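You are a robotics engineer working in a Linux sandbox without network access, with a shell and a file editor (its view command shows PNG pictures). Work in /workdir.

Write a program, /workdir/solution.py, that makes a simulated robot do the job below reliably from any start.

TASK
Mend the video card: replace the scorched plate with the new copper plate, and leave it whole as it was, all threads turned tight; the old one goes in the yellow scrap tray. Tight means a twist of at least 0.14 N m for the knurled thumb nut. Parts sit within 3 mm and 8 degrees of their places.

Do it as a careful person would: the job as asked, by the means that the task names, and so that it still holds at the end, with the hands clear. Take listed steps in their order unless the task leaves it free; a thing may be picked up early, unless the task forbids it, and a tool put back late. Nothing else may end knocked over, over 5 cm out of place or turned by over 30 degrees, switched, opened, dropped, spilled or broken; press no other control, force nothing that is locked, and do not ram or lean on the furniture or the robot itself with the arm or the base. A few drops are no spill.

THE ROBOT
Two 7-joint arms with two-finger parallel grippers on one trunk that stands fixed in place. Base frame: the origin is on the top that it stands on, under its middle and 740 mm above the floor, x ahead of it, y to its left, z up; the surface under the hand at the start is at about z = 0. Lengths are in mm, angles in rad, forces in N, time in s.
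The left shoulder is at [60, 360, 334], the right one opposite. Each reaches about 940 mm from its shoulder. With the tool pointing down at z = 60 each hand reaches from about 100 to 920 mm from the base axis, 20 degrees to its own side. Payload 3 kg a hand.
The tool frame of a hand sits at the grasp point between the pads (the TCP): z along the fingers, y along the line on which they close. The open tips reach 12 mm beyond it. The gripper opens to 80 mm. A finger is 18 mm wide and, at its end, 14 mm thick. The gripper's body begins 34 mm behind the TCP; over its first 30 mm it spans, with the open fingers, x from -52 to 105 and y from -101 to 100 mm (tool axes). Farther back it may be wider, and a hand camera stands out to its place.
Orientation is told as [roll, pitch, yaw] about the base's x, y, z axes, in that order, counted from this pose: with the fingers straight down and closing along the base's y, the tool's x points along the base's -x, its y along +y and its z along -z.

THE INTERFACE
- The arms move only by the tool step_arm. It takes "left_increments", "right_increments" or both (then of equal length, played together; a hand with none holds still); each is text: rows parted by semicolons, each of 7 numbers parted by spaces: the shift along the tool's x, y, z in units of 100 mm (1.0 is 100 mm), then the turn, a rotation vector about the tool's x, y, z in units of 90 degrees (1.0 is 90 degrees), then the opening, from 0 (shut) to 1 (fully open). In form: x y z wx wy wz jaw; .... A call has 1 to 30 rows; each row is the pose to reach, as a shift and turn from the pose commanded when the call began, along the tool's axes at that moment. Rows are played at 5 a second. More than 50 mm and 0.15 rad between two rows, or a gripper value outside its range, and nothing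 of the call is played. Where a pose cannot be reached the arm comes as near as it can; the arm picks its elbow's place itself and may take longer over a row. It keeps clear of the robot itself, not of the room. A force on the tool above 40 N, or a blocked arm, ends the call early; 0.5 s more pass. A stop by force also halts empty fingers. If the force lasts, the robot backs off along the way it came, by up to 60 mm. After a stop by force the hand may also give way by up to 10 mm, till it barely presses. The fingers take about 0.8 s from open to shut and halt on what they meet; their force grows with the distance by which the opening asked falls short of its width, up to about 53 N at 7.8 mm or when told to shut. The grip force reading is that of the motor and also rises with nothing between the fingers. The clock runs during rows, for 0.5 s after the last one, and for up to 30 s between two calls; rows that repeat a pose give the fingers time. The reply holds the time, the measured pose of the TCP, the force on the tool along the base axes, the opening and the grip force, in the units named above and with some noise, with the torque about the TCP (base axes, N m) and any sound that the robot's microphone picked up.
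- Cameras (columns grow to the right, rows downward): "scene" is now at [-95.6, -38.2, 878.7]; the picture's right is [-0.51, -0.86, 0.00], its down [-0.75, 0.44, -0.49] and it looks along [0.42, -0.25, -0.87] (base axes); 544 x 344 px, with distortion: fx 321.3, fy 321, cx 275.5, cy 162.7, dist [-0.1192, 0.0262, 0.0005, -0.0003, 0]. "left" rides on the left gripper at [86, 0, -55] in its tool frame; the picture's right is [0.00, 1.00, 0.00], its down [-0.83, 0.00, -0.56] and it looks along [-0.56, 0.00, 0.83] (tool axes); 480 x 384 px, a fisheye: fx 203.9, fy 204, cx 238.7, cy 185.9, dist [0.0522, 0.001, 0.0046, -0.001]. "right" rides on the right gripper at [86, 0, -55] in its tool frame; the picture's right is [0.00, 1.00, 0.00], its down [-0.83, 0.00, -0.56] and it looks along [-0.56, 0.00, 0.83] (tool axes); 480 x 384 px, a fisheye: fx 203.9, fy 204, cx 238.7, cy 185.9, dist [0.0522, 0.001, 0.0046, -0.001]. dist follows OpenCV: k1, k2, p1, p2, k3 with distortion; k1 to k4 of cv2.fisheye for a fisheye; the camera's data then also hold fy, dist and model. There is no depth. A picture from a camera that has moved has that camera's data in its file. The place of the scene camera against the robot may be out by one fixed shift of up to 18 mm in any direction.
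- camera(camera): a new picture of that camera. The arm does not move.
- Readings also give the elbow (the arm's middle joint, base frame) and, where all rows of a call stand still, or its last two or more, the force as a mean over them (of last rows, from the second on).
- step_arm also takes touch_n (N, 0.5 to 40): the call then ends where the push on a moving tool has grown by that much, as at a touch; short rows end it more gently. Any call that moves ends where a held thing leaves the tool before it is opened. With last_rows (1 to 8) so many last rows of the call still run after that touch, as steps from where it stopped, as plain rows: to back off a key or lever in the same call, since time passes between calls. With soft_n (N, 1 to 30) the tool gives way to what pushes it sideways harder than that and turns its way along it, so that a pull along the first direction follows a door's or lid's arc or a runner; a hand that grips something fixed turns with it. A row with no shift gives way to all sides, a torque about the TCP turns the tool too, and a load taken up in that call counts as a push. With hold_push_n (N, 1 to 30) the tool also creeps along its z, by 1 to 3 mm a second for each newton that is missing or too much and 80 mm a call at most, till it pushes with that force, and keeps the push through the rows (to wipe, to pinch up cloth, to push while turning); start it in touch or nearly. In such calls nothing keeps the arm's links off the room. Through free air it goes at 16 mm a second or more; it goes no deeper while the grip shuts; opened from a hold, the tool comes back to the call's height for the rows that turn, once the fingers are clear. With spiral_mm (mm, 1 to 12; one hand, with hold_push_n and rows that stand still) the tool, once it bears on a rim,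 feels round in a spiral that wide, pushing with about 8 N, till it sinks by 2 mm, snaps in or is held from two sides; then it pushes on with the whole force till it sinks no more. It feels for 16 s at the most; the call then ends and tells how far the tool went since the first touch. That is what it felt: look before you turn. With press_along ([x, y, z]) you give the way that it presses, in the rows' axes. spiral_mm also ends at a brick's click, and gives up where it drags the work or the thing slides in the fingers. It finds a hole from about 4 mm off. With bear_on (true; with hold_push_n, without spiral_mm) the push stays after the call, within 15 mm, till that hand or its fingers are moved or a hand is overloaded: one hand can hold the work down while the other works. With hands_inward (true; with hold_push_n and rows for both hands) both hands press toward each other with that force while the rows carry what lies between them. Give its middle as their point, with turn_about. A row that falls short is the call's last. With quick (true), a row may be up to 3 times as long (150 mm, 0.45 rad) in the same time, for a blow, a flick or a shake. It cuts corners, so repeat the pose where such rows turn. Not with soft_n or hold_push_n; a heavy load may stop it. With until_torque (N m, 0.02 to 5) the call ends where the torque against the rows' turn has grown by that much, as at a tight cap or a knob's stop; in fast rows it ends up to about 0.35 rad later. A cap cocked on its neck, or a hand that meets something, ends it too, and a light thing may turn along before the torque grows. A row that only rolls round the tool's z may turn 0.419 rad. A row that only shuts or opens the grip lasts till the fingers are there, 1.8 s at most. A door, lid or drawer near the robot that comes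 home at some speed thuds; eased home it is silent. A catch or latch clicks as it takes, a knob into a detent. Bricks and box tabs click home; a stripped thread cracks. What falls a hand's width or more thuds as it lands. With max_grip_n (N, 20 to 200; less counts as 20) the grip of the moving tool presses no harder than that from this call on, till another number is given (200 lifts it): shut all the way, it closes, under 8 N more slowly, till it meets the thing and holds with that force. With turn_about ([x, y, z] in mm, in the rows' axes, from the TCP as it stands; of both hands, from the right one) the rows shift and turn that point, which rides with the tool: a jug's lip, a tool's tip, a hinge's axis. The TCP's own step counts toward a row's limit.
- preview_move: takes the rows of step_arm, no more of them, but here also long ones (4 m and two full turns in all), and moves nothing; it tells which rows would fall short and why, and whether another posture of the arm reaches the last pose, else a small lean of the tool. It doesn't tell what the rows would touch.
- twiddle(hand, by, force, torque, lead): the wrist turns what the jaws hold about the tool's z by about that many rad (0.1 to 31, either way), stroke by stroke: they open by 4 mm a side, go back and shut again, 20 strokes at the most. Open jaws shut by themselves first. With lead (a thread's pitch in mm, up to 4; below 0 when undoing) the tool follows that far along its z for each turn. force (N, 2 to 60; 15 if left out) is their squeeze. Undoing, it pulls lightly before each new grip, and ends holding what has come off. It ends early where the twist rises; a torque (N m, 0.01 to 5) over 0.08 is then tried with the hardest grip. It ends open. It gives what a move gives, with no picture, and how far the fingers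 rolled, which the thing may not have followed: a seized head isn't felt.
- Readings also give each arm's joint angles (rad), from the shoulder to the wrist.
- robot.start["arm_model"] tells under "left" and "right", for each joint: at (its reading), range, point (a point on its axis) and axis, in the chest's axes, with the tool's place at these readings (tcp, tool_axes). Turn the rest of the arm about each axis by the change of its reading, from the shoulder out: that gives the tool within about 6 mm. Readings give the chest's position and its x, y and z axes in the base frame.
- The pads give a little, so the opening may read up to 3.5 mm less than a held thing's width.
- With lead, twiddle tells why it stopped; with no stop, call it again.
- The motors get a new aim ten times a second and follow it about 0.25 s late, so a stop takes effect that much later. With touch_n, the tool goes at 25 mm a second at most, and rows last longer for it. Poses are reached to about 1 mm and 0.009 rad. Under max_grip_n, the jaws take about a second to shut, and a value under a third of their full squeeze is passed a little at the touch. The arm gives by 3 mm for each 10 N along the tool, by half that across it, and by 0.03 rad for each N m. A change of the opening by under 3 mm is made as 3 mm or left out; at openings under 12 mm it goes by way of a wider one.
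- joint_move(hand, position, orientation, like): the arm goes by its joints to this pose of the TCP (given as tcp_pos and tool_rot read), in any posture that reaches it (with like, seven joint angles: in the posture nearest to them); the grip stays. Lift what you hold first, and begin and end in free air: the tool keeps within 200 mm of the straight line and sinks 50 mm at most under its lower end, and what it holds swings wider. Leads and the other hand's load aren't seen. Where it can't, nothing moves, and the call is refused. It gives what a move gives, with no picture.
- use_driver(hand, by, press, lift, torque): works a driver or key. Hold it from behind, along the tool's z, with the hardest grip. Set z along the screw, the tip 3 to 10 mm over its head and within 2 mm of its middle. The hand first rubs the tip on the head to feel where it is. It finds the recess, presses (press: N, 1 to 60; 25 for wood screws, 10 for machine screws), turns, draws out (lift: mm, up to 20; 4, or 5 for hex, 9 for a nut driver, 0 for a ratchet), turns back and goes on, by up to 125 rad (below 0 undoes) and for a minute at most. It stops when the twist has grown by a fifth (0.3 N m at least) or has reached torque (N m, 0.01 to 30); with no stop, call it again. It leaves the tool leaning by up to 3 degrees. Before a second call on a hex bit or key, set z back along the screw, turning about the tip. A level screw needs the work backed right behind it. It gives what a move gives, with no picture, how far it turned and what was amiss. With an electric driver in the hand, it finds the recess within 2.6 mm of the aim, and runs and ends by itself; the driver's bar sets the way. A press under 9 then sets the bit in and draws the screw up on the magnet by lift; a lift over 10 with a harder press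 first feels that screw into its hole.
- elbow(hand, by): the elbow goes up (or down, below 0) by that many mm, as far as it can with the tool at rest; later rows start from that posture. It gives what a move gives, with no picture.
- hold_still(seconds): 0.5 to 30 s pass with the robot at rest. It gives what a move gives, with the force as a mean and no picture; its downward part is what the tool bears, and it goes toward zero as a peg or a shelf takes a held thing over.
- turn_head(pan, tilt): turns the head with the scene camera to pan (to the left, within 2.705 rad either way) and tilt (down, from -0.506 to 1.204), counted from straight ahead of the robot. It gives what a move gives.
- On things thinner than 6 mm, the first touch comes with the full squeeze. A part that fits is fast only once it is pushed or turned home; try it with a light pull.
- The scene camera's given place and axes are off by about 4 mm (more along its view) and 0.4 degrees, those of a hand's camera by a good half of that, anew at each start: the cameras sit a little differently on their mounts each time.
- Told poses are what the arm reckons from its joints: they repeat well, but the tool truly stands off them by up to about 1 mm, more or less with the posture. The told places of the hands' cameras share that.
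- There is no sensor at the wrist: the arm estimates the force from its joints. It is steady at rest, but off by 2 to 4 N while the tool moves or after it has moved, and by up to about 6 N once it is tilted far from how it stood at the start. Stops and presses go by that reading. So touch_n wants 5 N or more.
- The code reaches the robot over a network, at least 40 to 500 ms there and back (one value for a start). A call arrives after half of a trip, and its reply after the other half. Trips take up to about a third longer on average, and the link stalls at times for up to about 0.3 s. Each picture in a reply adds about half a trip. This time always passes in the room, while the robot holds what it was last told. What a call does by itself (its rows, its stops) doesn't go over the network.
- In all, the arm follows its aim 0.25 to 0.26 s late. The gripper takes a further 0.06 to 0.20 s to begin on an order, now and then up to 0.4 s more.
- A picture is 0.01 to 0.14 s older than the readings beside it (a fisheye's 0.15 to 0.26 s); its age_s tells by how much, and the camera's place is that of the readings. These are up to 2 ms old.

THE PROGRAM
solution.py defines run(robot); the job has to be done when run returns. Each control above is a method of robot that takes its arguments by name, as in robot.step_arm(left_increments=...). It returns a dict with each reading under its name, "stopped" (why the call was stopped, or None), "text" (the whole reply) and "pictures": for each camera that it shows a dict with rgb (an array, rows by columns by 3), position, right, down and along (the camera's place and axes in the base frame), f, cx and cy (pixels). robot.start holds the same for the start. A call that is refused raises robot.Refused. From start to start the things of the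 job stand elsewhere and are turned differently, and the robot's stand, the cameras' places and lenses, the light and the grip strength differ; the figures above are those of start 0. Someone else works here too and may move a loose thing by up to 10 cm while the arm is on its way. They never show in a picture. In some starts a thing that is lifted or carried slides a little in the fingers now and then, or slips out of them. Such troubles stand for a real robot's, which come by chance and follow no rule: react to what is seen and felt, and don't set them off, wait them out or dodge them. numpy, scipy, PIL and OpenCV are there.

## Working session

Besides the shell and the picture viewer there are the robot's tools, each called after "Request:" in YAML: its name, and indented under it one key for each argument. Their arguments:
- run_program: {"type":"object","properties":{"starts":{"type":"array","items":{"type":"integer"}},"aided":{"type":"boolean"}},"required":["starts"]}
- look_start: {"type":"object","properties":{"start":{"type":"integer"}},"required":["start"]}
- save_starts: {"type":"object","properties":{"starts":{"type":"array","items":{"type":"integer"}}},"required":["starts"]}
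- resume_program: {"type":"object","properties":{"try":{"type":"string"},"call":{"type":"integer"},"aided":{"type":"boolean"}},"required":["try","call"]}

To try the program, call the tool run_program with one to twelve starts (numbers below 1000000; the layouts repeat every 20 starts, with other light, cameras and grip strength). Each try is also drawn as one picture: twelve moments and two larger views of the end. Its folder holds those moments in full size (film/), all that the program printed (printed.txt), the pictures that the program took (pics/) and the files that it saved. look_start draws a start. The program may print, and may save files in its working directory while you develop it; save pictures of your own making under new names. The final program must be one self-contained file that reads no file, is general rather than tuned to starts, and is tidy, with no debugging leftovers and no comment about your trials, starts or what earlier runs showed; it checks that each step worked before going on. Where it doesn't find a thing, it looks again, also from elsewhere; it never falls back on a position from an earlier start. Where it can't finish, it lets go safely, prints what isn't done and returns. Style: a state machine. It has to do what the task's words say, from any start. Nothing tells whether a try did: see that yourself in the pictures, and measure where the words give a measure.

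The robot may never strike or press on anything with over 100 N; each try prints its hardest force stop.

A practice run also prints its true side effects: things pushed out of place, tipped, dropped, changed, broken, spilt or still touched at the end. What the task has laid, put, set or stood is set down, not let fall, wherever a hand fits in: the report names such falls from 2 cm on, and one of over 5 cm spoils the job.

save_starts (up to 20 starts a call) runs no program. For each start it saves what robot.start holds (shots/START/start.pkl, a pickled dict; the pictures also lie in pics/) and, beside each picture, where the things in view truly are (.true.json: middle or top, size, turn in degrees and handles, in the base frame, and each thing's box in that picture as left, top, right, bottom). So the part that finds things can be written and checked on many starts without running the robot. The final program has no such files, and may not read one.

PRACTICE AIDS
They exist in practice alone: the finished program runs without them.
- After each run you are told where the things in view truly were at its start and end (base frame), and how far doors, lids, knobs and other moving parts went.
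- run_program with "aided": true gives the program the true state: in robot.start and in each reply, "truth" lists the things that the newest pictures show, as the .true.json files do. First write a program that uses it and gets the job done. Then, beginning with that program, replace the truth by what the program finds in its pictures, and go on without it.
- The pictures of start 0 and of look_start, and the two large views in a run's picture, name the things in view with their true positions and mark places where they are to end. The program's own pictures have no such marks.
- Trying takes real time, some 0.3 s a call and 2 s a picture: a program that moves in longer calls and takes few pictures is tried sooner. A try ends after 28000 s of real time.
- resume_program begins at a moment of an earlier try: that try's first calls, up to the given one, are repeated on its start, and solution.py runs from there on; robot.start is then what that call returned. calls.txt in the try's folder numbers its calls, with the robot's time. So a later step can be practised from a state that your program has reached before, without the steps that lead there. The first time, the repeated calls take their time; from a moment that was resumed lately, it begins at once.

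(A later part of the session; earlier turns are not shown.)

```bash
cd /workdir; cat src/50_vision.py src/55_things.py
```

```text
# ----------------------------------------------------------------------------- seeing

HAND_CAMERA = np.array([86.0, 0.0, -55.0])


class View:
    """A picture with its camera's model. A hand's view also knows the tool's pose and the opening.

    Its value is the brightness as a multiple of the picture's usual one.
    """

    def __init__(self, picture, lens_shift=np.zeros(6), tool=None, width=80.0, white=np.ones(3)):
        self.told = level(*picture['position'])
        axes = np.array([picture['right'], picture['down'], picture['along']], float).T
        self.told[:3, :3] = Rotation.from_matrix(axes).as_matrix()
        self.focal = np.array([picture['f'], picture.get('fy', picture['f'])], float)
        self.centre = np.array([picture['cx'], picture['cy']], float)
        self.dist = np.array(picture['dist'], float)
        self.fisheye = picture['model'] == 'fisheye'
        self.tool, self.width = tool, width
        self.rgb = cv2.GaussianBlur(np.asarray(picture['rgb'] / white, np.float32), (0, 0), 0.7)
        self.hue, self.saturation, value = cv2.split(cv2.cvtColor(self.rgb, cv2.COLOR_RGB2HSV))
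        self.value = value / np.median(value[value > 25])
        self.correct(lens_shift)

    def correct(self, lens_shift):
        self.camera = self.told @ pose(lens_shift[:3], lens_shift[3:])
        self.eye = self.camera[:3, 3]

    def bend(self, radius):
        """The lens's factor on an angle from the axis (fisheye) or on its tangent."""
        terms = self.dist if self.fisheye else self.dist[[0, 1, 4]]
        return 1 + sum(k * radius ** (2 * i + 2) for i, k in enumerate(terms))

    def project(self, points):
        local = (np.asarray(points, float) - self.eye) @ self.camera[:3, :3]
        sideways = norm(local[..., :2], axis=-1, keepdims=True) + 1e-9
        angle = np.arctan2(sideways, local[..., 2:])
        radius = angle if self.fisheye else np.tan(np.minimum(angle, 1.0))
        return local[..., :2] / sideways * radius * self.bend(radius) * self.focal + self.centre

    def on_plane(self, pixels, z):
        flat = (np.asarray(pixels, float) - self.centre) / self.focal
        radius = bent = norm(flat, axis=-1, keepdims=True) + 1e-9
        for _ in range(10):
            radius = bent / self.bend(radius)
        angle = radius if self.fisheye else np.arctan(radius)
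        ray = np.concatenate([flat / bent * np.sin(angle), np.cos(angle)], -1) @ self.camera[:3, :3].T
        return self.eye + ray * (self.eye[2] - z) / np.maximum(-ray[..., 2:], 0.02)

    def shows(self, points):
        """Which points lie in the picture and are not hidden by the camera's own hand."""
        pixels = self.project(points)
        shown = ((pixels > 3) & (pixels < np.array(self.rgb.shape[1::-1]) - 4)).all(-1)
        if self.tool is None:
            return shown
        shown &= norm(pixels - self.centre, axis=-1) < 228
        ray = carry(inv(self.tool), points) - HAND_CAMERA
        shown &= ray[..., 2] > -0.37 * ray[..., 0]
        for x in (11, 0, -11):
            share = (x - HAND_CAMERA[0]) / np.minimum(ray[..., 0], -1e-6)
            y, z = np.abs(share * ray[..., 1]) - self.width / 2, HAND_CAMERA[2] + share * ray[..., 2]
            shown &= ~((share < 1.05) & (z < 15) & (y > -3) & (y < 26 - 0.6 * z))
        return shown

    def sample(self, image, pixels):
        grid = np.asarray(pixels, np.float32).reshape(-1, 2)
        rows = np.resize(grid, (len(grid) // 1024 + 1, 1024, 2))
        values = cv2.remap(np.asarray(image, np.float32), rows, None, cv2.INTER_LINEAR, borderMode=cv2.BORDER_REPLICATE)
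        return values.reshape(-1, *image.shape[2:])[:len(grid)].reshape(np.shape(pixels)[:-1] + image.shape[2:])


def white_of(picture):
    """A hand camera's colour cast, from the white body of the hand at the bottom of its picture."""
    body = np.median(picture['rgb'][-40:-10, 150:330].reshape(-1, 3), 0) + 1.0
    return body / body.mean()


def colour_at(views, colour, points):
    """For each view and point: 1 where it has the colour, 0 where not, nan where it isn't shown."""
    return np.array([np.where(view.shows(points), view.sample(colour(view), view.project(points)), np.nan)
                     for view in views])


def mean_of(values, axis=None, least=1):
    """The mean of what is known, and 0 where too little is."""
    known = np.isfinite(values).sum(axis)
    return np.where(known >= least, np.nansum(values, axis) / np.maximum(known, 1), 0.0)


def hue_within(view, middle, spread):
    return np.abs(wrap(view.hue - middle, 360)) < spread


def red(view):
    return hue_within(view, 2, 12) & (view.saturation > 0.36) & (view.value > 0.3)


def copper(view):
    return hue_within(view, 23, 8) & (view.saturation > 0.44) & (view.value > 0.95)


def brown(view):
    return hue_within(view, 22, 18) & (view.saturation > 0.15) & (view.value < 0.95)


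def yellow(view):
    return hue_within(view, 42, 9) & (view.saturation > 0.6) & (view.value > 0.3)


def blue(view):
    return hue_within(view, 204, 20) & (view.saturation > 0.28) & (view.value > 0.2)


def wood(view):
    return hue_within(view, 39, 9) & (np.abs(view.saturation - 0.44) < 0.16) & (view.value > 0.6)


def bare(view):
    return blue(view) | wood(view)


def pale(view):
    return (view.saturation < 0.22) & (view.value > 0.6)


def grey(view):
    return (view.saturation < 0.24) | (view.value < 0.35)


def paper(view):
    return (view.saturation < 0.27) * np.clip(view.value / 0.7, 0, 1) ** 2


def redness(view):
    return view.rgb[..., 0] - view.rgb[..., 1]


def warmth(view):
    return view.rgb[..., 0] - view.rgb[..., 2]


def yellowness(view):
    return (view.rgb[..., 0] + view.rgb[..., 1]) / 2 - 2 * view.rgb[..., 2]


def whiteness(view):
    return view.rgb.min(-1)


def darkness(view):
    return -view.rgb.max(-1)


def any_colour(view):
    return view.rgb


def rectangle(length, width, spacing):
    """Points round a rectangle, its corners left out, with their outward normals."""
    rim = []
    for normal, reach, span in (((1, 0), length, width), ((-1, 0), length, width),
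                                ((0, 1), width, length), ((0, -1), width, length)):
        for along in np.linspace(-span / 2, span / 2, round(span / spacing) + 2)[1:-1]:
            rim.append((normal[0] * reach / 2 + normal[1] * along, normal[1] * reach / 2 + normal[0] * along, *normal))
    return np.array(rim)


def circle(x, radius, count, outward=1):
    angles = (np.arange(count) + 0.5) * 2 * math.pi / count
    cos, sin = np.cos(angles), np.sin(angles)
    return np.stack([x + radius * cos, radius * sin, outward * cos, outward * sin], -1)


def wall(rim, top, foot):
    """Outline rows (x, y, normal x, normal y, top, foot) of an upright wall."""
    return np.column_stack([rim, np.tile([top, foot], (len(rim), 1))])


def outline_seen(kind, place, view):
    """A thing's outline as a view sees it: a wall that faces the camera ends at its foot, and its top hides what's behind."""
    eye, outline = carry(inv(place), view.eye), kind.outline
    facing = ((eye[:2] - outline[:, :2]) * outline[:, 2:4]).sum(-1) > 0
    points = np.column_stack([outline[:, :2], np.where(facing, outline[:, 5], outline[:, 4])])
    normals = np.column_stack([outline[:, 2:4], np.zeros(len(outline))])
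    at_top = points + (eye - points) * (points[:, 2:] / (points[:, 2:] - eye[2]))
    hidden = (points[:, 2] < 0) & (np.abs(at_top[:, :2]) < np.array(kind.face) / 2).all(-1)
    shown = view.shows(carry(place, np.nan_to_num(points))) & ~np.isnan(points[:, 2]) & ~hidden
    return points[shown], normals[shown]


def find_edges(view, image, place, points, normals, reach):
    """Where a grey image falls off across an outline, or a coloured one changes: pixels, normals and strengths."""
    pixels = view.project(carry(place, points))
    along = view.project(carry(place, points + 0.1 * np.cross(normals, (0, 0, 1)))) - pixels
    across = along[:, ::-1] * (1, -1) / (norm(along, axis=-1, keepdims=True) + 1e-9)
    outward = view.project(carry(place, points + 0.1 * normals)) - pixels
    across *= np.where((across * outward).sum(-1, keepdims=True) < 0, -1, 1)
    width = np.clip(reach * view.focal[0] / norm(carry(place, points) - view.eye, axis=-1), 2, 30)[:, None]
    steps = np.arange(-math.ceil(width.max()) - 1.5, math.ceil(width.max()) + 2, 0.5)
    line = pixels[:, None] + steps[:, None] * across[:, None]
    profile = sum(view.sample(image, line + side * across[:, None, ::-1] * (1, -1)) for side in (-1, 0, 1)) / 3
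    fall, steps = profile[:, :-4] - profile[:, 4:], steps[2:-2]
    if fall.ndim == 3:
        fall = norm(fall, axis=-1) / 2
    best = np.clip((fall * np.exp(-(steps / width) ** 2 / 2) * (np.abs(steps) <= width)).argmax(1), 1, len(steps) - 2)
    before, peak, after = (fall[np.arange(len(best)), best + i] for i in (-1, 0, 1))
    offset = steps[best] + 0.5 * np.clip((after - before) / np.maximum(4 * peak - 2 * before - 2 * after, 1e-3), -1, 1)
    return pixels + offset[:, None] * across, across, peak


LYING_FLAT = (30, 30, 1e-3, 1e-5, 1e-5, 0.5)
ANY_POSE = (30, 30, 30, 0.3, 0.3, 0.5)
LENS_SPREAD = (3, 3, 3, 0.005, 0.005, 0.005)


def fit_outline(views, kind, channel, start, spread=LYING_FLAT, reach=8.0, frame=None, calibrate=False):
    """Moves a thing's outline onto the edges in views. Gives its pose and the share of it that lies on edges.

    The spread tells how freely it shifts and turns, in its own frame or in the given one.
    With calibrate, the views' camera is corrected as well, and the correction is given third.
    """
    images = [channel(view) for view in views]
    spread = np.array(tuple(spread) + (LENS_SPREAD if calibrate else ()), float)
    change, frame = np.zeros(len(spread)), start if frame is None else frame

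    def placed(values):
        for view in views if calibrate else ():
            view.correct(values[6:])
        return frame @ pose(values[:3], values[3:6]) @ inv(frame) @ start

    def misses(values):
        trial = placed(values)
        return np.concatenate([((view.project(carry(trial, points)) - pixels) * across).sum(-1)
                               for view, points, pixels, across, _ in found])

    for window in (reach, reach, reach / 2, reach / 4, 1.0, 0.7):
        place, found = placed(change), []
        for view, image in zip(views, images):
            points, normals = outline_seen(kind, place, view)
            if len(points) >= 0.2 * len(kind.outline):
                found.append((view, points, *find_edges(view, image, place, points, normals, window)))
        if not found:
            return place, 0.0, change[6:]
        strength = np.concatenate([item[4] for item in found])
        trust = np.clip(strength / max(12.0, 0.6 * np.median(strength)), 0, 1) ** 2
        miss = misses(change)
        slope = np.stack([misses(change + 1e-4 * unit) - miss for unit in np.eye(len(change))], -1) / 1e-4 * spread
        step = np.zeros(len(change))
        for scale in np.geomspace(max(0.6, window), 0.6, 6):
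            weight = trust / (1 + ((miss + slope @ step) / scale) ** 2) ** 2 / scale ** 2
            step = -np.linalg.solve(slope.T * weight @ slope + np.eye(len(step)), slope.T * weight @ miss + change / spread)
        change = change + step * spread
    ranges = np.concatenate([norm(carry(place, points) - view.eye, axis=-1) / view.focal[0] for view, points, *_ in found])
    on_edges = (np.abs(misses(change)) < np.maximum(1.0, 0.35 / ranges)) & (trust > 0.2)
    return placed(change), float(on_edges.mean()), change[6:]
# ----------------------------------------------------------------------------- the things of the job

STUD_SPACING = 86.0
STUD_TOP = 65.5
SHROUD_TOP = 52.0
FAN_TOP = 48.0
SEAT_TOP = 20.0
NUT_TOP = 76.0
HOLDER_TOP = 19.0
TRAY_FLOOR = 4.0
LEAFLET_WIDTH = 420.0
LEAFLET_LEAN = 0.47


def shroud_outline():
    rim = rectangle(160, 58, 4)
    sides, ends = rim[rim[:, 2] == 0], rim[(rim[:, 2] != 0) & (np.abs(rim[:, 1]) > 11)]
    fans = [wall(circle(x, 22.6, 32, -1), 0, np.nan) for x in (-33, 33)]
    return np.vstack([wall(sides, 0, -10.5), wall(ends, 0, np.nan), *fans])


def sink_outline():
    """Its two eyes and their necks, the fins next to the fans, its sides, and the fans' hubs and screws."""
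    ring, neck, block = circle(86, 8, 24), rectangle(158, 13.6, 2), rectangle(125.8, 58, 4)
    fin = block[block[:, 2] > 0] * (1, 1, -1, 1)
    screws = [circle(33 + x, 1.9, 4) + (0, y, 0, 0) for x in (-21.6, 21.6) for y in (-21.6, 21.6)]
    eye = np.vstack([ring[ring[:, 0] > 82], circle(86, 3.1, 12, -1), neck[(neck[:, 0] > 73) & (neck[:, 2] == 0)]])
    end = np.vstack([wall(eye, -25, -25), wall(fin, -12, -12), wall(np.vstack([circle(33, 8.1, 12), *screws]), 0, 0)])
    return np.vstack([end, end * (-1, 1, -1, 1, 1, 1), wall(block[block[:, 2] == 0][::3], -8, -28)])


def grip_pose(yaw, along, depth, pitch):
    """The tool in a part's frame, with its camera's side raised by pitch and its tips so deep under the top."""
    tip = 12 * math.cos(pitch) + 9 * abs(math.sin(pitch))
    return level(0, 0, 0, yaw) @ level(along, 0, tip - depth) @ FINGERS_DOWN @ pose(turn=(0, pitch, 0))


@dataclasses.dataclass(eq=False)
class Kind:
    """A kind of thing, how it looks and how it is gripped. A thing's pose is that of the middle of its top."""

    size: tuple
    period: float  # the turn that leaves it the same, 0 if any does
    face: tuple  # the part of its top that has its colour
    colour: object
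    outline: np.ndarray
    channels: tuple  # images in which its outline may show
    tries: int = 2  # of fitting the outline, from guesses a little apart
    sure: float = 0.45  # the least share of the outline that must show
    blur: float = 0.0  # what one view can't tell of its place
    depth: float = 0.0
    opening: float = 80.0
    holds: tuple = ()  # (cost, shift along it, pitch) of its grips

    def __post_init__(self):
        self.grips = [(cost, grip_pose(yaw, along, self.depth, pitch)) for cost, along, pitch in self.holds
                      for yaw in self.same_looks()]
        spans = (np.linspace(-side, side, 2 + side // 20) / 2 for side in self.size[:2])
        self.underside = grid(*spans, -self.size[2]).reshape(-1, 3)
        self.body = np.vstack([self.underside * (1, 1, share) for share in (0, 0.5, 1)])

    def same_looks(self):
        return np.arange(0, 2 * math.pi - 0.01, self.period or math.pi / 6)

    def fit(self, views, guess, spread=LYING_FLAT, frame=None):
        """The pose near a guess that fits the views, and how sure it is that this thing lies there."""
        spread = tuple(spread[:5]) + (spread[5] if self.period else 1e-5,)
        axes, chance, best = guess if frame is None else frame, np.random.default_rng(0), (guess, 0.0)
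        face = grid(*(np.linspace(-side, side, 8) / 2 for side in self.face))
        for attempt, channel in zip(range(self.tries), itertools.cycle(self.channels)):
            nudge = chance.normal(0, np.minimum(spread, (3, 3, 4, 0.03, 0.03, 0.04))) * (attempt >= len(self.channels))
            start = axes @ pose(nudge[:3], nudge[3:]) @ inv(axes) @ guess
            place, quality, _ = fit_outline(views, self, channel, start, spread, 7.0, frame)
            if frame is None:
                quality *= min(1.0, float(mean_of(colour_at(views, self.colour, carry(place, face)), least=8)) / 0.45)
            if quality > best[1] + 0.03:
                best = place, quality
            if quality > 0.85:
                break
        return best

    def fit_held(self, view, guess):
        """The same for a thing between the pads, where it can only slide in their plane."""
        return self.fit([view], guess, (30, 1, 30, 0.005, 0.3 if self.size[0] > 100 else 0.03, 0.01), view.tool)

    def guesses(self, views, near, z, reach, count=4):
        """Poses at a height round a point where a patch of the thing's colour has about its shape."""
        step = max(2.0, self.face[1] / 12)
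        offsets = np.arange(-reach - self.face[0], reach + self.face[0], step)
        points = grid(near[0] + offsets, near[1] + offsets, z)
        seen = mean_of(colour_at(views, self.colour, points), 0).astype(np.float32)
        half = math.ceil(0.75 * self.face[0] / step) + 3
        patch = grid(*[np.arange(-half, half + 1) * step] * 2)
        yaws, scores = np.arange(0, max(self.period, 0.1), 0.13), []
        for yaw in yaws:
            beyond = (np.abs(carry(level(0, 0, 0, -yaw), patch)[..., :2]) - np.array(self.face) / 2).max(-1)
            inside, round_it = beyond < 0, (beyond > step) & (beyond < 4 * step)
            scores.append(cv2.filter2D(seen, -1, (inside / inside.sum() - round_it / round_it.sum()).astype(np.float32)))
        score = np.max(scores, 0) * (norm(points[..., :2] - near[:2], axis=-1) < reach)
        for _ in range(count):
            cell = np.unravel_index(score.argmax(), score.shape)
            if score[cell] < 0.12:
                return
            yield level(*points[cell], yaws[np.argmax([layer[cell] for layer in scores])])
            score[norm(points - points[cell], axis=-1) < 0.7 * self.face[0]] = 0

    def find(self, views, near, z, reach, spread=LYING_FLAT):
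        """The pose of the thing within reach of a point, or None."""
        fits = [self.fit(views, guess, spread) for guess in self.guesses(views, near, z, reach)]
        place, quality = max(fits, key=lambda fit: fit[1], default=(None, 0.0))
        return place if quality > self.sure else None


NUT_OUTLINE = np.vstack([wall(circle(0, 9.9, 24), 0, 0), wall(circle(0, 2.6, 8, -1), 0, 0)])
PLATE_OUTLINE = np.vstack([wall(rectangle(40, 40, 3), 0, 0), wall(rectangle(40, 40, 3), np.nan, -6)])
PLATE_HOLDS = ((0, 0, 0.0), (5, 0, 0.2), (10, 0, 0.4), (14, 0, 0.5), (18, 0, 0.58))
SHROUD = Kind((188, 58, 29), math.pi, (160, 58), red, shroud_outline(), (redness,),
              depth=11.0, holds=((0, 0, 0.0), (6, 15, 0.0), (8, 0, 0.15), (12, 25, 0.15), (16, 20, 0.3)))
SINK = Kind((188, 58, 28), math.pi, (118, 52), grey, sink_outline(), (any_colour, whiteness), tries=24, sure=0.55,
            depth=24.0, holds=((0, 0, 0.15), (3, 12, 0.2), (6, 24, 0.25), (10, 36, 0.3)))
NUT = Kind((20, 20, 24), 0, (17, 17), pale, NUT_OUTLINE, (whiteness, any_colour), tries=4, sure=0.6, blur=2.5,
           depth=20.0, opening=38.0, holds=((0, 0, 0.0), (5, 0, -0.12), (9, 0, 0.25)))
NEW_PLATE = Kind((40, 40, 6), math.pi / 2, (40, 40), copper, PLATE_OUTLINE, (any_colour, warmth), tries=8,
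                 depth=4.5, opening=51.0, holds=PLATE_HOLDS)
OLD_PLATE = Kind((40, 40, 6), math.pi / 2, (40, 40), brown, wall(rectangle(40, 40, 3), 0, np.nan), (warmth, darkness),
                 depth=4.5, opening=51.0, holds=PLATE_HOLDS)
TRAY = Kind((104, 104, 24), math.pi / 2, (104, 104), yellow, wall(rectangle(104, 104, 8), 0, -24), (yellowness,))


class Part:
    """A loose thing: where it is, where it was at first, and how far it has been dealt with."""

    def __init__(self, name, kind, room):
        self.name, self.kind, self.room = name, kind, room
        self.place = self.home = None
        self.fitted = self.tight = False

    def put(self, place):
        self.place = place
        self.room.low[self.name] = Box(place, self.kind.size)

    def begin_at(self, place):
        self.home = place
        self.put(place)

    def is_at(self, place, within):
        return norm(self.place[:3, 3] - place[:3, 3]) < within

    def is_parked(self):
        return self.place[2, 3] < self.kind.size[2] + 4


def red_patches(view):
    """Where a view shows large red patches on a blue ground, the likeliest first."""
    count, labels = cv2.connectedComponents(cv2.dilate(red(view).astype(np.uint8), np.ones((3, 3))))
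    found = []
    for label in range(1, count):
        pixels = np.argwhere(labels == label)[:, ::-1]
        middle = view.on_plane(pixels.mean(0), SHROUD_TOP)
        if len(pixels) > 25 and norm(middle[:2]) < 900:
            ground = mean_of(colour_at([view], blue, middle * (1, 1, 0) + grid(*[np.linspace(-130, 130, 14)] * 2)))
            found.append((len(pixels) * (float(ground) + 0.02), middle))
    return [middle for _, middle in sorted(found, key=lambda item: -item[0])]


def find_leaflet(views, card):
    """The pose of the middle of the leaflet's lower edge, with y pointing behind it, or None.

    Seen from the front it is a pale band of known width with the coloured table before and beside it.
    """
    step, half = 5.0, LEAFLET_WIDTH / 2
    offsets = np.arange(-600, 600, step)
    x, y = np.moveaxis(grid(np.arange(-56, 57) * step, np.arange(-8, 9) * step)[..., :2], -1, 0)
    band = (np.abs(x) < half) & (y > 0) & (y < 30)
    before = (np.abs(x) < half) & (y < 0) & (y > -30)
    beside = (np.abs(x) > half + 12) & (np.abs(y - 5) < 20)
    ground = grid(offsets, offsets)
    seen = mean_of(colour_at(views, paper, carry(card, ground)), 0).astype(np.float32)
    best, best_score = None, 0.45
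    for yaw in np.arange(-0.7, 0.7, 0.02):
        cells = (carry(level(0, 0, 0, yaw), ground)[..., :2] - offsets[0]) / step
        turned = cv2.remap(seen, cells.astype(np.float32), None, cv2.INTER_LINEAR)
        inside, *outside = (cv2.filter2D(turned, -1, (part / part.sum()).astype(np.float32))
                            for part in (band, before, beside & (x < 0), beside & (x > 0)))
        score = inside - outside[0] - 0.25 * (outside[1] + outside[2])
        score *= (np.abs(ground[..., 0]) < 250) & (np.abs(ground[..., 1] - 210) < 160)
        cell = np.unravel_index(score.argmax(), score.shape)
        if score[cell] > best_score:
            best, best_score = card @ level(0, 0, 0, yaw) @ level(*ground[cell]), score[cell]
    return best


def leaflet_solids(edge):
    face = edge @ pose(turn=(-LEAFLET_LEAN, 0, 0)) @ level(0, 10, 300)
    return [Box(face, (LEAFLET_WIDTH + 30, 20, 300)), Box(edge @ level(0, 170, 268), (LEAFLET_WIDTH + 30, 70, 268))]


def card_solids(card):
    solids = {'board': Box(card @ level(0, 0, 18), (262, 86, 18))}
    for end in (-1, 1):
        solids[f'stud {end}'] = Box(card @ level(end * STUD_SPACING, 0, STUD_TOP), (4, 4, STUD_TOP))
        solids[f'bracket {end}'] = Box(card @ level(end * 99, 0, 28), (4, 76, 28))
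    return solids
```

```bash
cd /workdir; cat src/60_handling.py
```

```text
# ----------------------------------------------------------------------------- looking round and handling parts

OVERVIEW_HEIGHT = 325.0
HAND_UNDERSIDE = np.vstack([grid((-30, 0, 30), np.linspace(-100, 100, 9), -34).reshape(-1, 3),
                            grid((-9, 9), (-40, -20, 20, 40), 12).reshape(-1, 3), [(87, 0, -41), (105, 0, -41)]])
DETOURS = [(0, 0), (4, 60), (4, -60), (8, 130), (8, -130)]
THREAD_PITCH = 0.7
FLAT_ANGLE = math.pi / 4


def underside_with(part, grip):
    """The lowest points of the hand and of the part that it holds, in the tool's frame."""
    return np.vstack([HAND_UNDERSIDE, carry(inv(grip), part.kind.underside)])


def squared(held, grip):
    """How a part sits once the pads have shut on it: they leave it only its shift and turn in their plane."""
    off = held @ grip
    return pose(off[:3, 3] * (1, 0, 1), turn_of(off) * (0, 1, 0)) @ inv(grip)


def cheapest_first(options):
    return sorted(options, key=lambda option: option[0])


class Handling:
    """The working arm's skills: to look round, and to pick up, carry, set down, insert and turn parts."""

    def __init__(self, arm, room):
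        self.arm, self.room = arm, room
        self.carried = None
        self.held = np.eye(4)
        self.pocket = np.eye(4)
        self.chance = np.random.default_rng(0)
        self.variety = 0.0

    def varied(self, options):
        """Options by their cost, which after a trouble is shaken a little so that the next try differs."""
        return cheapest_first((cost + self.variety * self.chance.random(), *rest) for cost, *rest in options)

    def look_round(self, centre, height):
        """Views of a point from above it, or as near as the arm gets, with the hand turned four ways."""
        arm, options = self.arm, []
        yaw, offsets = yaw_of(arm.tool @ FINGERS_DOWN), (0, -40, 40, -90, 90, -150, 150)
        for x, y, turn, lift in itertools.product(offsets, offsets, (0, -1, 1), (0, 50)):
            tool = level(centre[0] + x, centre[1] + y, height + lift, yaw + turn) @ FINGERS_DOWN
            options.append((math.hypot(x, y) * 25 / height + abs(turn) + lift / 5, [tool], None))
        arm.get_ready(self.varied(options), wanted=3)
        arm.set_jaw(80)
        views, stand = [arm.look()], arm.joints
        for turn in (1, 2, 3, -1, -2, -3):
            posture = stand + np.eye(7)[6] * turn * 1.35 * np.sign(stand[6] + 0.8)
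            if len(views) < 4 and self.room.slack(arm.hand, posture, travelling=True) > 0 and arm.travel(posture):
                arm.set_jaw(80)
                views.append(arm.look())
        return views

    def clears_rim(self, tool):
        """The plate's pocket has notches for the fingers only on two sides."""
        local = inv(self.pocket) @ tool
        return norm(local[:3, 3]) > 20 or abs(local[1, 1]) > 0.9

    def choices(self, part, grips, targets, start=None):
        """Grips and targets that the hand has room for, as (cost, want of room, grip, target, first and last pose)."""
        for grip_cost, grip in grips:
            first = part.place @ grip if start is None else start
            if start is None and not (self.clears_rim(first) and self.room.can_reach(self.arm.hand, way_up(self.arm.hand, first)[::-1])):
                continue
            lasts = [target @ grip for _, target in targets]
            for (target_cost, target), last, slack in zip(targets, lasts, self.room.hand_slack(lasts)):
                want = max(0.0, AMPLE_SLACK - slack)
                if slack > (0 if start is None else -4) and self.clears_rim(last):
                    yield grip_cost + target_cost + want + 3 * gap(first, last)[1], want, grip, target, first, last

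    def skims(self, part, grips, targets, start=None):
        """The ways to bring a part low over the table, from where it lies or from a tool's pose that holds it."""
        room, hand = self.room, self.arm.hand
        choices = [(cost + detour_cost, detour, *rest) for cost, *rest in self.choices(part, grips, targets, start)
                   for detour_cost, detour in DETOURS]
        for cost, detour, want, grip, target, first, last in self.varied(choices)[:2500]:
            chord = last[:2, 3] - first[:2, 3]
            aside = np.array([-chord[1], chord[0]]) * detour / max(norm(chord), 60)
            way = room.skim([first, shifted(blend(first, last, 0.5), *aside), last], underside_with(part, grip))
            if room.tall_slack(carry_each(way, carry(inv(grip), part.kind.body)), -2.0).min() > 0:
                lead_in = way_up(hand, first)[::-1] if start is None else [first]
                yield cost - want, lead_in + way + way_up(hand, last), (grip, target, way)

    def way_down(self, part, grip, tool):
        """Poses from the height of travel down to a tool's; near the table they keep a held part straight."""
        above = self.room.skim([tool], underside_with(part, grip))[0]
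        return way_up(self.arm.hand, above)[::-1] + [tool]

    def lifts(self, part, targets):
        """The ways to lift a part high, with grips that can come down on a target from there."""
        room, hand, usable = self.room, self.arm.hand, []
        for cost, _, grip, target, first, last in self.varied(self.choices(part, part.kind.grips, targets))[:600]:
            if not any(grip is known for known in usable) and room.can_reach(hand, self.way_down(part, grip, last)):
                usable.append(grip)
                yield cost, self.way_down(part, grip, first), (grip, target, None)

    def confirm(self, part, within=7.0):
        """Looks whether a part lies where it is thought to, and notes its exact place."""
        place, quality = part.kind.fit([self.arm.look()], part.place)
        distance, angle = gap(place, part.place)
        if quality < part.kind.sure or distance > within or angle > 0.15:
            raise Trouble(f'the {part.name} is not where it was')
        if distance > part.kind.blur:
            part.place = place

    def straddle(self, part, grip):
        """From above a part, brings the open fingers round it."""
        arm, kind = self.arm, part.kind
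        arm.hover(part.place @ grip, kind.depth + 22, jaw=kind.opening / 80, rest=2)
        self.confirm(part)
        target = part.place @ grip
        arm.hover(target, kind.depth + 10)
        if not arm.hover(target, 0, speed=20, rest=1, touch_n=7):
            raise Trouble(f'the fingers met something at the {part.name}')
        arm.settle(target, close=0.5)

    def holds(self, kind):
        return kind.size[1] - 5 < self.arm.width < kind.size[1] + 3

    def fetch(self, part, targets):
        """Picks a part up with a grip that lets it be brought to one of the targets; gives how far it slid."""
        arm, kind = self.arm, part.kind
        self.room.low.pop(part.name, None)
        try:
            try:
                grip = arm.get_ready(self.skims(part, kind.grips, targets))[0]
            except NoWay:
                grip = arm.get_ready(self.lifts(part, targets))[0]
            self.straddle(part, grip)
            arm.set_jaw(0, max_grip_n=FULL_GRIP)
            if not self.holds(kind):
                raise Trouble(f'the fingers missed the {part.name}')
        finally:
            part.put(part.place)
        return self.lift(part, grip)

    def lift(self, part, grip):
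        """Lifts a part that the fingers have shut on clear of what is round it; gives how far it slid."""
        arm, start = self.arm, self.arm.aim
        self.held = squared(inv(arm.tool) @ part.place, grip)
        self.carried, part.fitted = part, False
        del self.room.low[part.name]
        arm.move(*self.room.skim([start], underside_with(part, grip)), speed=25, rest=1, touch_n=14)
        if arm.stopped and self.holds(part.kind):
            arm.lower(arm.aim[2, 3] - start[2, 3] + 1)
            self.release()
            raise Trouble(f'the {part.name} does not come away')
        self.check_hold()
        return self.slide()

    def check_hold(self):
        part = self.carried
        part.place = self.arm.tool @ self.held
        if not self.holds(part.kind):
            self.carried = None
            raise Trouble(f'the {part.name} slipped out of the fingers')

    def slide(self):
        """Looks at the held part and notes how it sits; gives how far it has slid, inf where that doesn't show."""
        kind = self.carried.kind
        place, quality = kind.fit_held(self.arm.look(), self.arm.tool @ self.held)
        if quality < kind.sure:
            return math.inf
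        held = squared(inv(self.arm.tool) @ place, inv(self.held))
        slid = norm(carry(held, kind.underside) - carry(self.held, kind.underside), axis=-1).max()
        if slid > kind.blur:
            self.held = held
        return slid

    def bring(self, targets):
        """Carries the held part to above one of the targets, and gives that."""
        arm, part, grip = self.arm, self.carried, inv(self.held)
        try:
            _, target, way = arm.way_on(self.skims(part, [(0, grip)], targets, arm.aim))
        except NoWay:
            self.room.load = carry(self.held, part.kind.body)
            try:
                target = arm.get_ready(self.varied((cost, self.way_down(part, grip, target @ grip), target)
                                                   for cost, target in targets if self.clears_rim(target @ grip)))
            finally:
                self.room.load = np.zeros((0, 3))
            way = self.room.skim([target @ grip], underside_with(part, grip))
        arrived = arm.move(*way, speed=110, rest=2)
        self.check_hold()
        if not arrived:
            raise Trouble(f'the {self.carried.name} was held up on its way')
        return target

    def height_over(self, target):
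        return (self.arm.tool @ self.held)[2, 3] - target[2, 3]

    def set_down(self, target):
        """Lowers the held part till it stands on something, and lets go."""
        arm = self.arm
        touched = arm.lower(max(1.0, self.height_over(target) - 10), 6, speed=25) or arm.lower(25, 6, speed=12)
        self.check_hold()
        if not touched or self.height_over(target) > 11:
            self.room.low[f'blocked {len(self.room.low)}'] = Box(target, self.carried.kind.size)
            raise Trouble(f'the {self.carried.name} did not come to stand')
        self.release()

    def open_fingers(self):
        """Opens the fingers clear of whatever may be between them."""
        self.arm.set_jaw(max(self.arm.width + 11, NUT.opening))

    def release(self):
        arm, part = self.arm, self.carried
        part.put(arm.tool @ self.held)
        self.carried = None
        arm.set_jaw(part.kind.opening)
        arm.hover(arm.aim, part.kind.depth + 22, speed=60, rest=2)

    def insert(self, target, entry, play):
        """Lowers the held part into a seat that begins so high above its target; tells whether it is home."""
        arm, kind = self.arm, self.carried.kind
        ready = shifted(target, z=entry + 4) @ inv(self.held)
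        arm.move(shifted(ready, z=4), ready, speed=40, rest=1, touch_n=7)
        arm.settle(ready, lever=kind.size[0] / 2)
        if not arm.lower(min(entry + 8, 12), speed=8) and entry > 4:
            arm.lower(entry - 4, speed=15)
        self.check_hold()
        if self.height_over(target) > play:
            arm.feel_round(3)
            self.check_hold()
        return self.height_over(target) <= play

    def take_up_turning(self, nut, way):
        """Brings the open fingers round a nut with as much room to turn as can be had; gives the stroke."""
        options = []
        for flats, yaw in itertools.product(range(1, 6), np.linspace(0, 2 * math.pi, 48, endpoint=False)):
            grip, stroke = grip_pose(yaw, 0, NUT.depth, 0), way * flats * FLAT_ANGLE
            tool = nut.place @ grip
            options.append((24 / flats, way_up(self.arm.hand, tool)[::-1] + rolled(tool, stroke), (grip, stroke)))
        grip, stroke = self.arm.get_ready(self.varied(options))
        self.straddle(nut, grip)
        return stroke

    def turn(self, start, stroke, squeeze, **options):
        """Shuts the fingers on the nut and turns it, following its thread; gives how far the hand rolled."""
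        arm = self.arm
        tools = [start] + rolled(start, stroke, -stroke * THREAD_PITCH / (2 * math.pi))
        arm.play([(tool, 0.0) for tool in tools + tools[-1:]], max_grip_n=squeeze, **options)
        if not self.holds(NUT):
            raise Trouble('the fingers missed the nut')
        return wrap(turn_of(inv(start) @ arm.tool)[2] - stroke / 2) + stroke / 2

    def wind_back(self, start, turned):
        """Opens the fingers and rolls back; gives the start of the next stroke."""
        arm, jaw = self.arm, 32 / 80
        start = shifted(start, z=-turned * THREAD_PITCH / (2 * math.pi))
        tools = rolled(start, turned)[::-1] if abs(turned) > 0.01 else []
        if not arm.play([(arm.aim, jaw)] + [(tool, jaw) for tool in tools + [start]]):
            raise Trouble('the hand was held up at the nut')
        return start
```

```bash
cd /workdir; cat src/70_job.py
```

```text
# ----------------------------------------------------------------------------- the job

MOST_TROUBLES_IN_A_STEP = 8
MOST_TROUBLES = 30
NUT_LOOSE_TOP = 81.0
TIGHT_TWIST = 0.24


class State(enum.Enum):
    SURVEY = 'find the card, the tray and the copper plate'
    UNDO_NUT = 'undo the thumb nuts'
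    PARK_NUT = 'take the thumb nuts off'
    PARK_COOLER = 'take the shroud and the heat sink off'
    SCRAP_OLD_PLATE = 'put the scorched plate in the tray'
    FIT_NEW_PLATE = 'fit the copper plate'
    SEAT_COOLER = 'put the heat sink and the shroud back'
    SET_NUT = 'put the thumb nuts back'
    TIGHTEN_NUT = 'turn the thumb nuts tight'
    INSPECT = 'check the card'
    RECOVER = 'put things right after a trouble'
    DONE = 'done'


class Job:
    """The state machine. A state's method does one step and checks it; what is known then gives the next state."""

    def __init__(self, robot):
        self.robot, self.room = robot, Room()
        self.arms = {hand: Arm(robot, hand, self.room) for hand in SIDE}
        self.hand = Handling(self.arms['right'], self.room)
        self.card, self.views = None, []
        self.shroud = Part('shroud', SHROUD, self.room)
        self.sink = Part('heat sink', SINK, self.room)
        self.old_plate = Part('scorched plate', OLD_PLATE, self.room)
        self.new_plate = Part('copper plate', NEW_PLATE, self.room)
        self.tray = Part('tray', TRAY, self.room)
        self.nuts = [Part(name, NUT, self.room) for name in ('first nut', 'second nut')]
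        self.surveyed = self.inspected = False
        self.part, self.trouble = None, None

    @property
    def arm(self):
        return self.hand.arm

    def on_card(self, z, along=0.0):
        return self.card @ level(along, 0, z)

    def is_on_stud(self, nut):
        return nut is not self.hand.carried and nut.is_at(shifted(nut.home, z=2), 8)

    def next_step(self):
        """The state that comes next, and the part that it deals with."""
        if not self.surveyed:
            return State.SURVEY, None
        if not self.new_plate.fitted:
            for nut in self.nuts:
                if not nut.is_parked():
                    return (State.UNDO_NUT if self.is_on_stud(nut) else State.PARK_NUT), nut
            for part in (self.shroud, self.sink):
                if not part.is_parked():
                    return State.PARK_COOLER, part
            if not self.old_plate.fitted:
                return State.SCRAP_OLD_PLATE, self.old_plate
            return State.FIT_NEW_PLATE, self.new_plate
        for part in (self.sink, self.shroud):
            if not part.fitted:
                return State.SEAT_COOLER, part
        for nut in reversed(self.nuts):
            if not nut.tight:
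                return (State.TIGHTEN_NUT if self.is_on_stud(nut) else State.SET_NUT), nut
        return (State.DONE if self.inspected else State.INSPECT), None

    def run(self):
        troubles = []
        step = state = State.SURVEY
        while state is not State.DONE:
            self.hand.variety = 4.0 * troubles.count((step, self.part))
            try:
                getattr(self, state.name.lower())()
            except (Trouble, self.robot.Refused) as trouble:
                print(f'Trouble at "{state.value}": {trouble}.')
                troubles.append((step, self.part))
                if troubles.count(troubles[-1]) > MOST_TROUBLES_IN_A_STEP or len(troubles) > MOST_TROUBLES:
                    break
                self.trouble, state = trouble, State.RECOVER
            else:
                step, self.part = self.next_step()
                state = step
        self.let_go()
        steps = list(State)
        left = [later.value for later in steps[steps.index(step):steps.index(State.RECOVER)]]
        print('Not done: ' + '; '.join(left) + '.' if left else 'The card is mended.')

    def let_go(self):
        """Sets down what the hand may still hold, and takes the hand away."""
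        hand, arm = self.hand, self.arm
        with contextlib.suppress(Trouble, self.robot.Refused):
            if hand.carried is not None:
                self.lay_aside(self.parking_spots(hand.carried))
        with contextlib.suppress(Trouble, self.robot.Refused):
            if hand.carried is not None:
                arm.lower(arm.aim[2, 3] - 12, 6, speed=20)
                hand.release()
            hand.open_fingers()
            arm.stand_by()

    # ---- finding things

    def use(self, hand):
        """Makes one arm the working one, with the other out of its way."""
        self.arms[other(hand)].stand_by()
        self.hand.arm = self.arms[hand]

    def head_views(self):
        yield View(self.robot.camera(camera='scene')['pictures']['scene'])
        for arm in self.arms.values():
            arm.stand_by()
        for pan, tilt in ((0, 1.2), (-0.9, 1.1), (0.9, 1.1), (0, 0.8), (-1.8, 1.1), (1.8, 1.1)):
            self.robot.turn_head(pan=pan, tilt=tilt)
            yield View(self.robot.camera(camera='scene')['pictures']['scene'])

    def calibrate(self, views, place):
        """Corrects the working camera's mount from views of the shroud; gives that one's pose, or None."""
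        place, quality, shift = fit_outline(views, SHROUD, redness, place, calibrate=True)
        if quality < 0.7:
            return None
        self.arm.lens_shift = shift
        return place

    def calibrate_closely(self, views):
        """Adds views from near to those from high up; gives the shroud's pose."""
        place = self.calibrate(views + self.hand.look_round(self.shroud.place[:3, 3], TRAVEL_HEIGHT + 5), self.shroud.place)
        if place is None:
            raise Trouble('the shroud does not show clearly')
        self.arm.calibrated = True
        return place

    def change_hands(self):
        hand = self.arm.hand
        self.use(other(hand))
        try:
            if not self.arm.calibrated:
                self.calibrate_closely(self.hand.look_round(self.shroud.place[:3, 3], OVERVIEW_HEIGHT))
        except Trouble:
            self.use(hand)

    def overview(self, hand, spot):
        """Looks down on a spot with one hand; gives the card's pose if it lies there."""
        self.use(hand)
        self.views = self.hand.look_round(spot, OVERVIEW_HEIGHT)
        for guess in list(SHROUD.guesses(self.views, spot, SHROUD_TOP, 200)):
            place = self.calibrate(self.views, guess)
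            if place is not None:
                return at_height(place, 0)
        return None

    def find_card(self):
        for head_view in self.head_views():
            for spot in red_patches(head_view)[:1]:
                card = self.overview(min(SIDE, key=lambda hand: norm(spot - shoulder(hand))), spot)
                if card is not None:
                    return card
        raise Trouble('the card is not to be seen')

    def ease(self, hand):
        """How well an arm reaches the places of the job."""
        room = copy.copy(self.room)
        room.low, room.joints = {}, {side: REST for side in SIDE}
        parts = [self.sink, self.new_plate, self.old_plate, *self.nuts]
        reached = [np.mean([room.can_stand(hand, part.place @ grip) for _, grip in part.kind.grips]) for part in parts]
        reached.append(np.mean([room.can_stand(hand, self.tray.place @ grip) for _, grip in OLD_PLATE.grips]))
        return float(np.log(np.array(reached) + 0.001).sum()) + (0.5 if hand == self.arm.hand else 0.0)

    def note_card(self, card):
        self.card = card
        self.room.work = card[:2, 3]
        self.room.low.update(card_solids(card))
        self.shroud.begin_at(self.on_card(SHROUD_TOP))
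        self.sink.begin_at(self.on_card(FAN_TOP))
        self.old_plate.begin_at(self.on_card(SEAT_TOP))
        self.hand.pocket = self.old_plate.home
        for nut, end in zip(self.nuts, (1, -1)):
            nut.begin_at(self.on_card(NUT_TOP, end * STUD_SPACING))

    def locate(self, part):
        """Looks for a part round where it was last, first from near, then from high up."""
        kind = part.kind
        heights = {round(part.place[2, 3]), kind.size[2], round(part.home[2, 3])}
        taken = [nut for nut in self.nuts if kind is NUT and nut is not part]
        for height, reach in ((170, 150), (OVERVIEW_HEIGHT, 400)):
            views = self.hand.look_round(part.place[:2, 3], height)
            fits = [kind.fit(views, guess, ANY_POSE)
                    for z in heights for guess in kind.guesses(views, part.place[:3, 3], z, reach)]
            fits = [fit for fit in fits if fit[1] > kind.sure and not any(nut.is_at(fit[0], 12) for nut in taken)]
            if fits:
                place = max(fits, key=lambda fit: fit[1])[0]
                place = min((way for _, way in any_way_round(kind, [(0, place)])), key=lambda way: gap(way, part.place)[1])
                part.put(place if tilt_of(place) > 0.1 else level(*place[:3, 3], yaw_of(place)))
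                return
        raise Trouble(f'the {part.name} is not to be seen')

    def parking_spots(self, part):
        """Free places on the table for a part, as (cost, pose)."""
        step, kind = 5, part.kind
        offsets = np.arange(-440, 441, step)
        ground = carry(self.card, grid(offsets, offsets))
        free = (np.nan_to_num(colour_at(self.views, bare, ground)).max(0) > 0.5).astype(np.uint8)
        free = cv2.distanceTransform(cv2.morphologyEx(free, cv2.MORPH_CLOSE, np.ones((5, 5))), cv2.DIST_L2, 5) * step
        for solid in [solid for name, solid in self.room.low.items() if name != part.name] + self.room.tall:
            free = np.minimum(free, solid.ground_distance(ground))
        cells = np.argwhere(norm(ground - self.card[:3, 3], axis=-1)[::3, ::3] < 330) * 3
        where = ground[cells[:, 0], cells[:, 1]]
        reach = norm((where - shoulder(self.arm.hand))[:, :2], axis=-1)
        effort = (norm(where - part.place[:3, 3], axis=-1) / 30 + np.maximum(np.abs(reach - 430) - 170, 0) / 8
                  + np.maximum(110 - self.room.tall_slack(where[:, None] + (0, 0, 90), 0), 0) / 5)
        spots = []
        for yaw in np.arange(0, max(kind.period, 0.1), math.pi / 6):
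            under = cells[:, None] + np.round(carry(level(0, 0, 0, yaw), kind.underside)[:, 1::-1] / step).astype(int)
            least = free[under[..., 0], under[..., 1]].min(-1)
            cost = np.where(least < 25, np.inf, effort + np.maximum(60 - least, 0) / 4)
            for _ in range(5 if kind.period else 12):
                best = cost.argmin()
                if np.isfinite(cost[best]):
                    spots.append((cost[best], level(*where[best, :2], kind.size[2], yaw_of(self.card) + yaw)))
                    cost[norm(where - where[best], axis=-1) < 50] = np.inf
        if not spots:
            raise Trouble('there is no free place on the table')
        cheapest = min(cost for cost, _ in spots)
        return any_way_round(kind, [(cost - cheapest, spot) for cost, spot in spots])

    def tray_spots(self):
        floor = at_height(self.tray.place, TRAY_FLOOR + OLD_PLATE.size[2])
        return any_way_round(OLD_PLATE, [(0, floor), (2, floor @ level(0, 0, 0, math.pi / 4))])

    # ---- the states

    def survey(self):
        self.room.work = None
        for arm in self.arms.values():
            arm.rise(OVERVIEW_HEIGHT + 20)
        card = self.find_card()
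        tray = TRAY.find(self.views, card[:3, 3], TRAY.size[2], 450)
        plate = NEW_PLATE.find(self.views, card[:3, 3], HOLDER_TOP, 420)
        if tray is None or plate is None:
            raise Trouble('the tray or the copper plate is not to be seen')
        if (inv(card) @ tray)[1, 3] < 0:
            card = card @ level(0, 0, 0, math.pi)
        leaflet = find_leaflet(self.views, card)
        if leaflet is None:
            raise Trouble('the leaflet is not to be seen')
        self.room.tall = leaflet_solids(leaflet)
        self.tray.begin_at(tray)
        self.new_plate.begin_at(plate)
        self.note_card(card)
        best = max(SIDE, key=self.ease)
        if best != self.arm.hand and self.overview(best, card[:3, 3]) is None:
            raise Trouble('the other hand does not see the card')
        self.note_card(at_height(self.calibrate_closely(self.views), 0))
        self.surveyed = True

    def undo_nut(self):
        """Ends with the nut in the hand, so that it can't catch in its thread again."""
        hand, arm, nut = self.hand, self.arm, self.part
        stroke = hand.take_up_turning(nut, -1)
        start, turns = arm.aim, 0.0
        while turns < 14:
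            turned = hand.turn(start, stroke, FULL_GRIP)
            turns -= turned / (2 * math.pi)
            nut.put(at_height(nut.place, min(NUT_LOOSE_TOP, nut.place[2, 3] - turned * THREAD_PITCH / (2 * math.pi))))
            if nut.place[2, 3] > NUT_LOOSE_TOP - 1:
                gripped, z = arm.aim, arm.tool[2, 3]
                if arm.move(shifted(gripped, z=5), speed=5, rest=1, touch_n=12) and arm.tool[2, 3] - z > 3:
                    grip = grip_pose(0, 0, NUT.depth, 0)
                    nut.put(arm.tool @ inv(grip))
                    hand.lift(nut, grip)
                    return
                arm.move(gripped)
            start = hand.wind_back(start, turned)
        raise Trouble('the nut does not come off')

    def lay_aside(self, spots):
        """Sets the held part down on the table and looks where it lies."""
        hand, part = self.hand, self.hand.carried
        spot = hand.bring(spots)
        hand.set_down(spot)
        part.put(level(*part.place[:2, 3], spot[2, 3], yaw_of(part.place)))
        hand.confirm(part, 12)
        part.put(part.place)

    def keep_spot_for(self, part):
        """Marks the place where a part of the cooler is likely to be put once what lies on it is off."""
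        room, low = self.room, self.room.low
        over = [self.shroud, part] + [nut for nut in self.nuts if not nut.is_parked()]
        room.low = {name: solid for name, solid in low.items() if name not in [upper.name for upper in over]}
        try:
            plans = room.plans(self.arm.hand, self.hand.skims(part, part.kind.grips, self.parking_spots(part)), 2)
        finally:
            room.low = low
        if plans:
            room.low['kept for the ' + part.name] = Box(plans[0][2][1], part.kind.size)

    def park(self, part):
        for later in (self.sink, self.shroud):
            if later is not part and not later.is_parked() and 'kept for the ' + later.name not in self.room.low:
                self.keep_spot_for(later)
        self.room.low.pop('kept for the ' + part.name, None)
        spots = self.parking_spots(part)
        if self.hand.carried is None:
            self.hand.fetch(part, spots)
        self.lay_aside(spots)

    def park_nut(self):
        self.park(self.part)

    def park_cooler(self):
        self.park(self.part)

    def scrap_old_plate(self):
        hand, plate = self.hand, self.old_plate
        hand.fetch(plate, self.tray_spots())
        spot = hand.bring(self.tray_spots())
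        hand.confirm(self.tray, 12)
        hand.set_down(spot)
        plate.put(at_height(plate.place, spot[2, 3]))
        hand.confirm(plate, 15)
        plate.fitted = True

    def fit(self, part, seats, entry, play, firm):
        """Fetches a part and lowers it into one of its seats, unless it has slid more than firm in the fingers."""
        hand = self.hand
        slid = hand.fetch(part, seats)
        if slid <= firm:
            seat = hand.bring(seats)
            slid = hand.slide()
        if slid > firm:
            raise Trouble(f'the {part.name} slid in the fingers')
        if not hand.insert(seat, entry, play):
            raise Trouble(f'the {part.name} does not go into its place')
        hand.release()
        part.put(seat)
        hand.confirm(part, 3)
        part.fitted = True

    def fit_new_plate(self):
        self.fit(self.new_plate, any_way_round(NEW_PLATE, [(0, self.on_card(SEAT_TOP))]), 3, 1.5, 2.0)

    def seat_cooler(self):
        foot = self.part.home[2, 3] - self.part.kind.size[2]
        self.fit(self.part, [(0, self.part.home)], STUD_TOP - foot, 2.0, 3.0)

    def set_nut(self):
        seats = any_way_round(NUT, [(0, at_height(self.part.home, NUT_LOOSE_TOP))])
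        self.fit(self.part, seats, STUD_TOP + NUT.size[2] - NUT_LOOSE_TOP, 3.5, 2.5)

    def tighten_nut(self):
        hand, arm, nut = self.hand, self.arm, self.part
        stroke = hand.take_up_turning(nut, 1)
        start, turns, stops = arm.aim, 0.0, 0
        while stops < 3:
            if turns > 12:
                raise Trouble('the nut does not come tight')
            turned = hand.turn(start, stroke, 45 if stops else 28, until_torque=TIGHT_TWIST)
            stops = stops + 1 if arm.stopped else 0
            turns += turned / (2 * math.pi)
            held = arm.twist
            arm.set_jaw(32)
            trace('  stroke %.2f turns %.2f twist %.2f %.2f' % (turned, turns, held, arm.twist), stops)
            start = hand.wind_back(start, turned)
        nut.put(at_height(nut.place, NUT_TOP))
        nut.tight = True

    def inspect(self):
        views = self.hand.look_round(self.card[:3, 3], TRAVEL_HEIGHT + 15)
        for part, seat in [(part, part.home) for part in (self.shroud, *self.nuts)]:
            place, quality = part.kind.fit(views, seat, ANY_POSE)
            if quality < part.kind.sure or norm(place[:3, 3] - seat[:3, 3]) > 2.5:
                part.tight = False
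                raise Trouble(f'the {part.name} does not sit as it did')
        self.inspected = True

    def recover(self):
        hand = self.hand
        if hand.carried is not None:
            self.lay_aside(self.parking_spots(hand.carried))
        else:
            hand.open_fingers()
            if self.surveyed and isinstance(self.trouble, NoWay):
                self.change_hands()
            elif self.part is not None:
                self.locate(self.part)
        if self.part is self.old_plate:
            self.locate(self.tray)


def any_way_round(kind, targets):
    return [(cost, target @ level(0, 0, 0, yaw)) for cost, target in targets for yaw in kind.same_looks()]


def run(robot):
    Job(robot).run()
```

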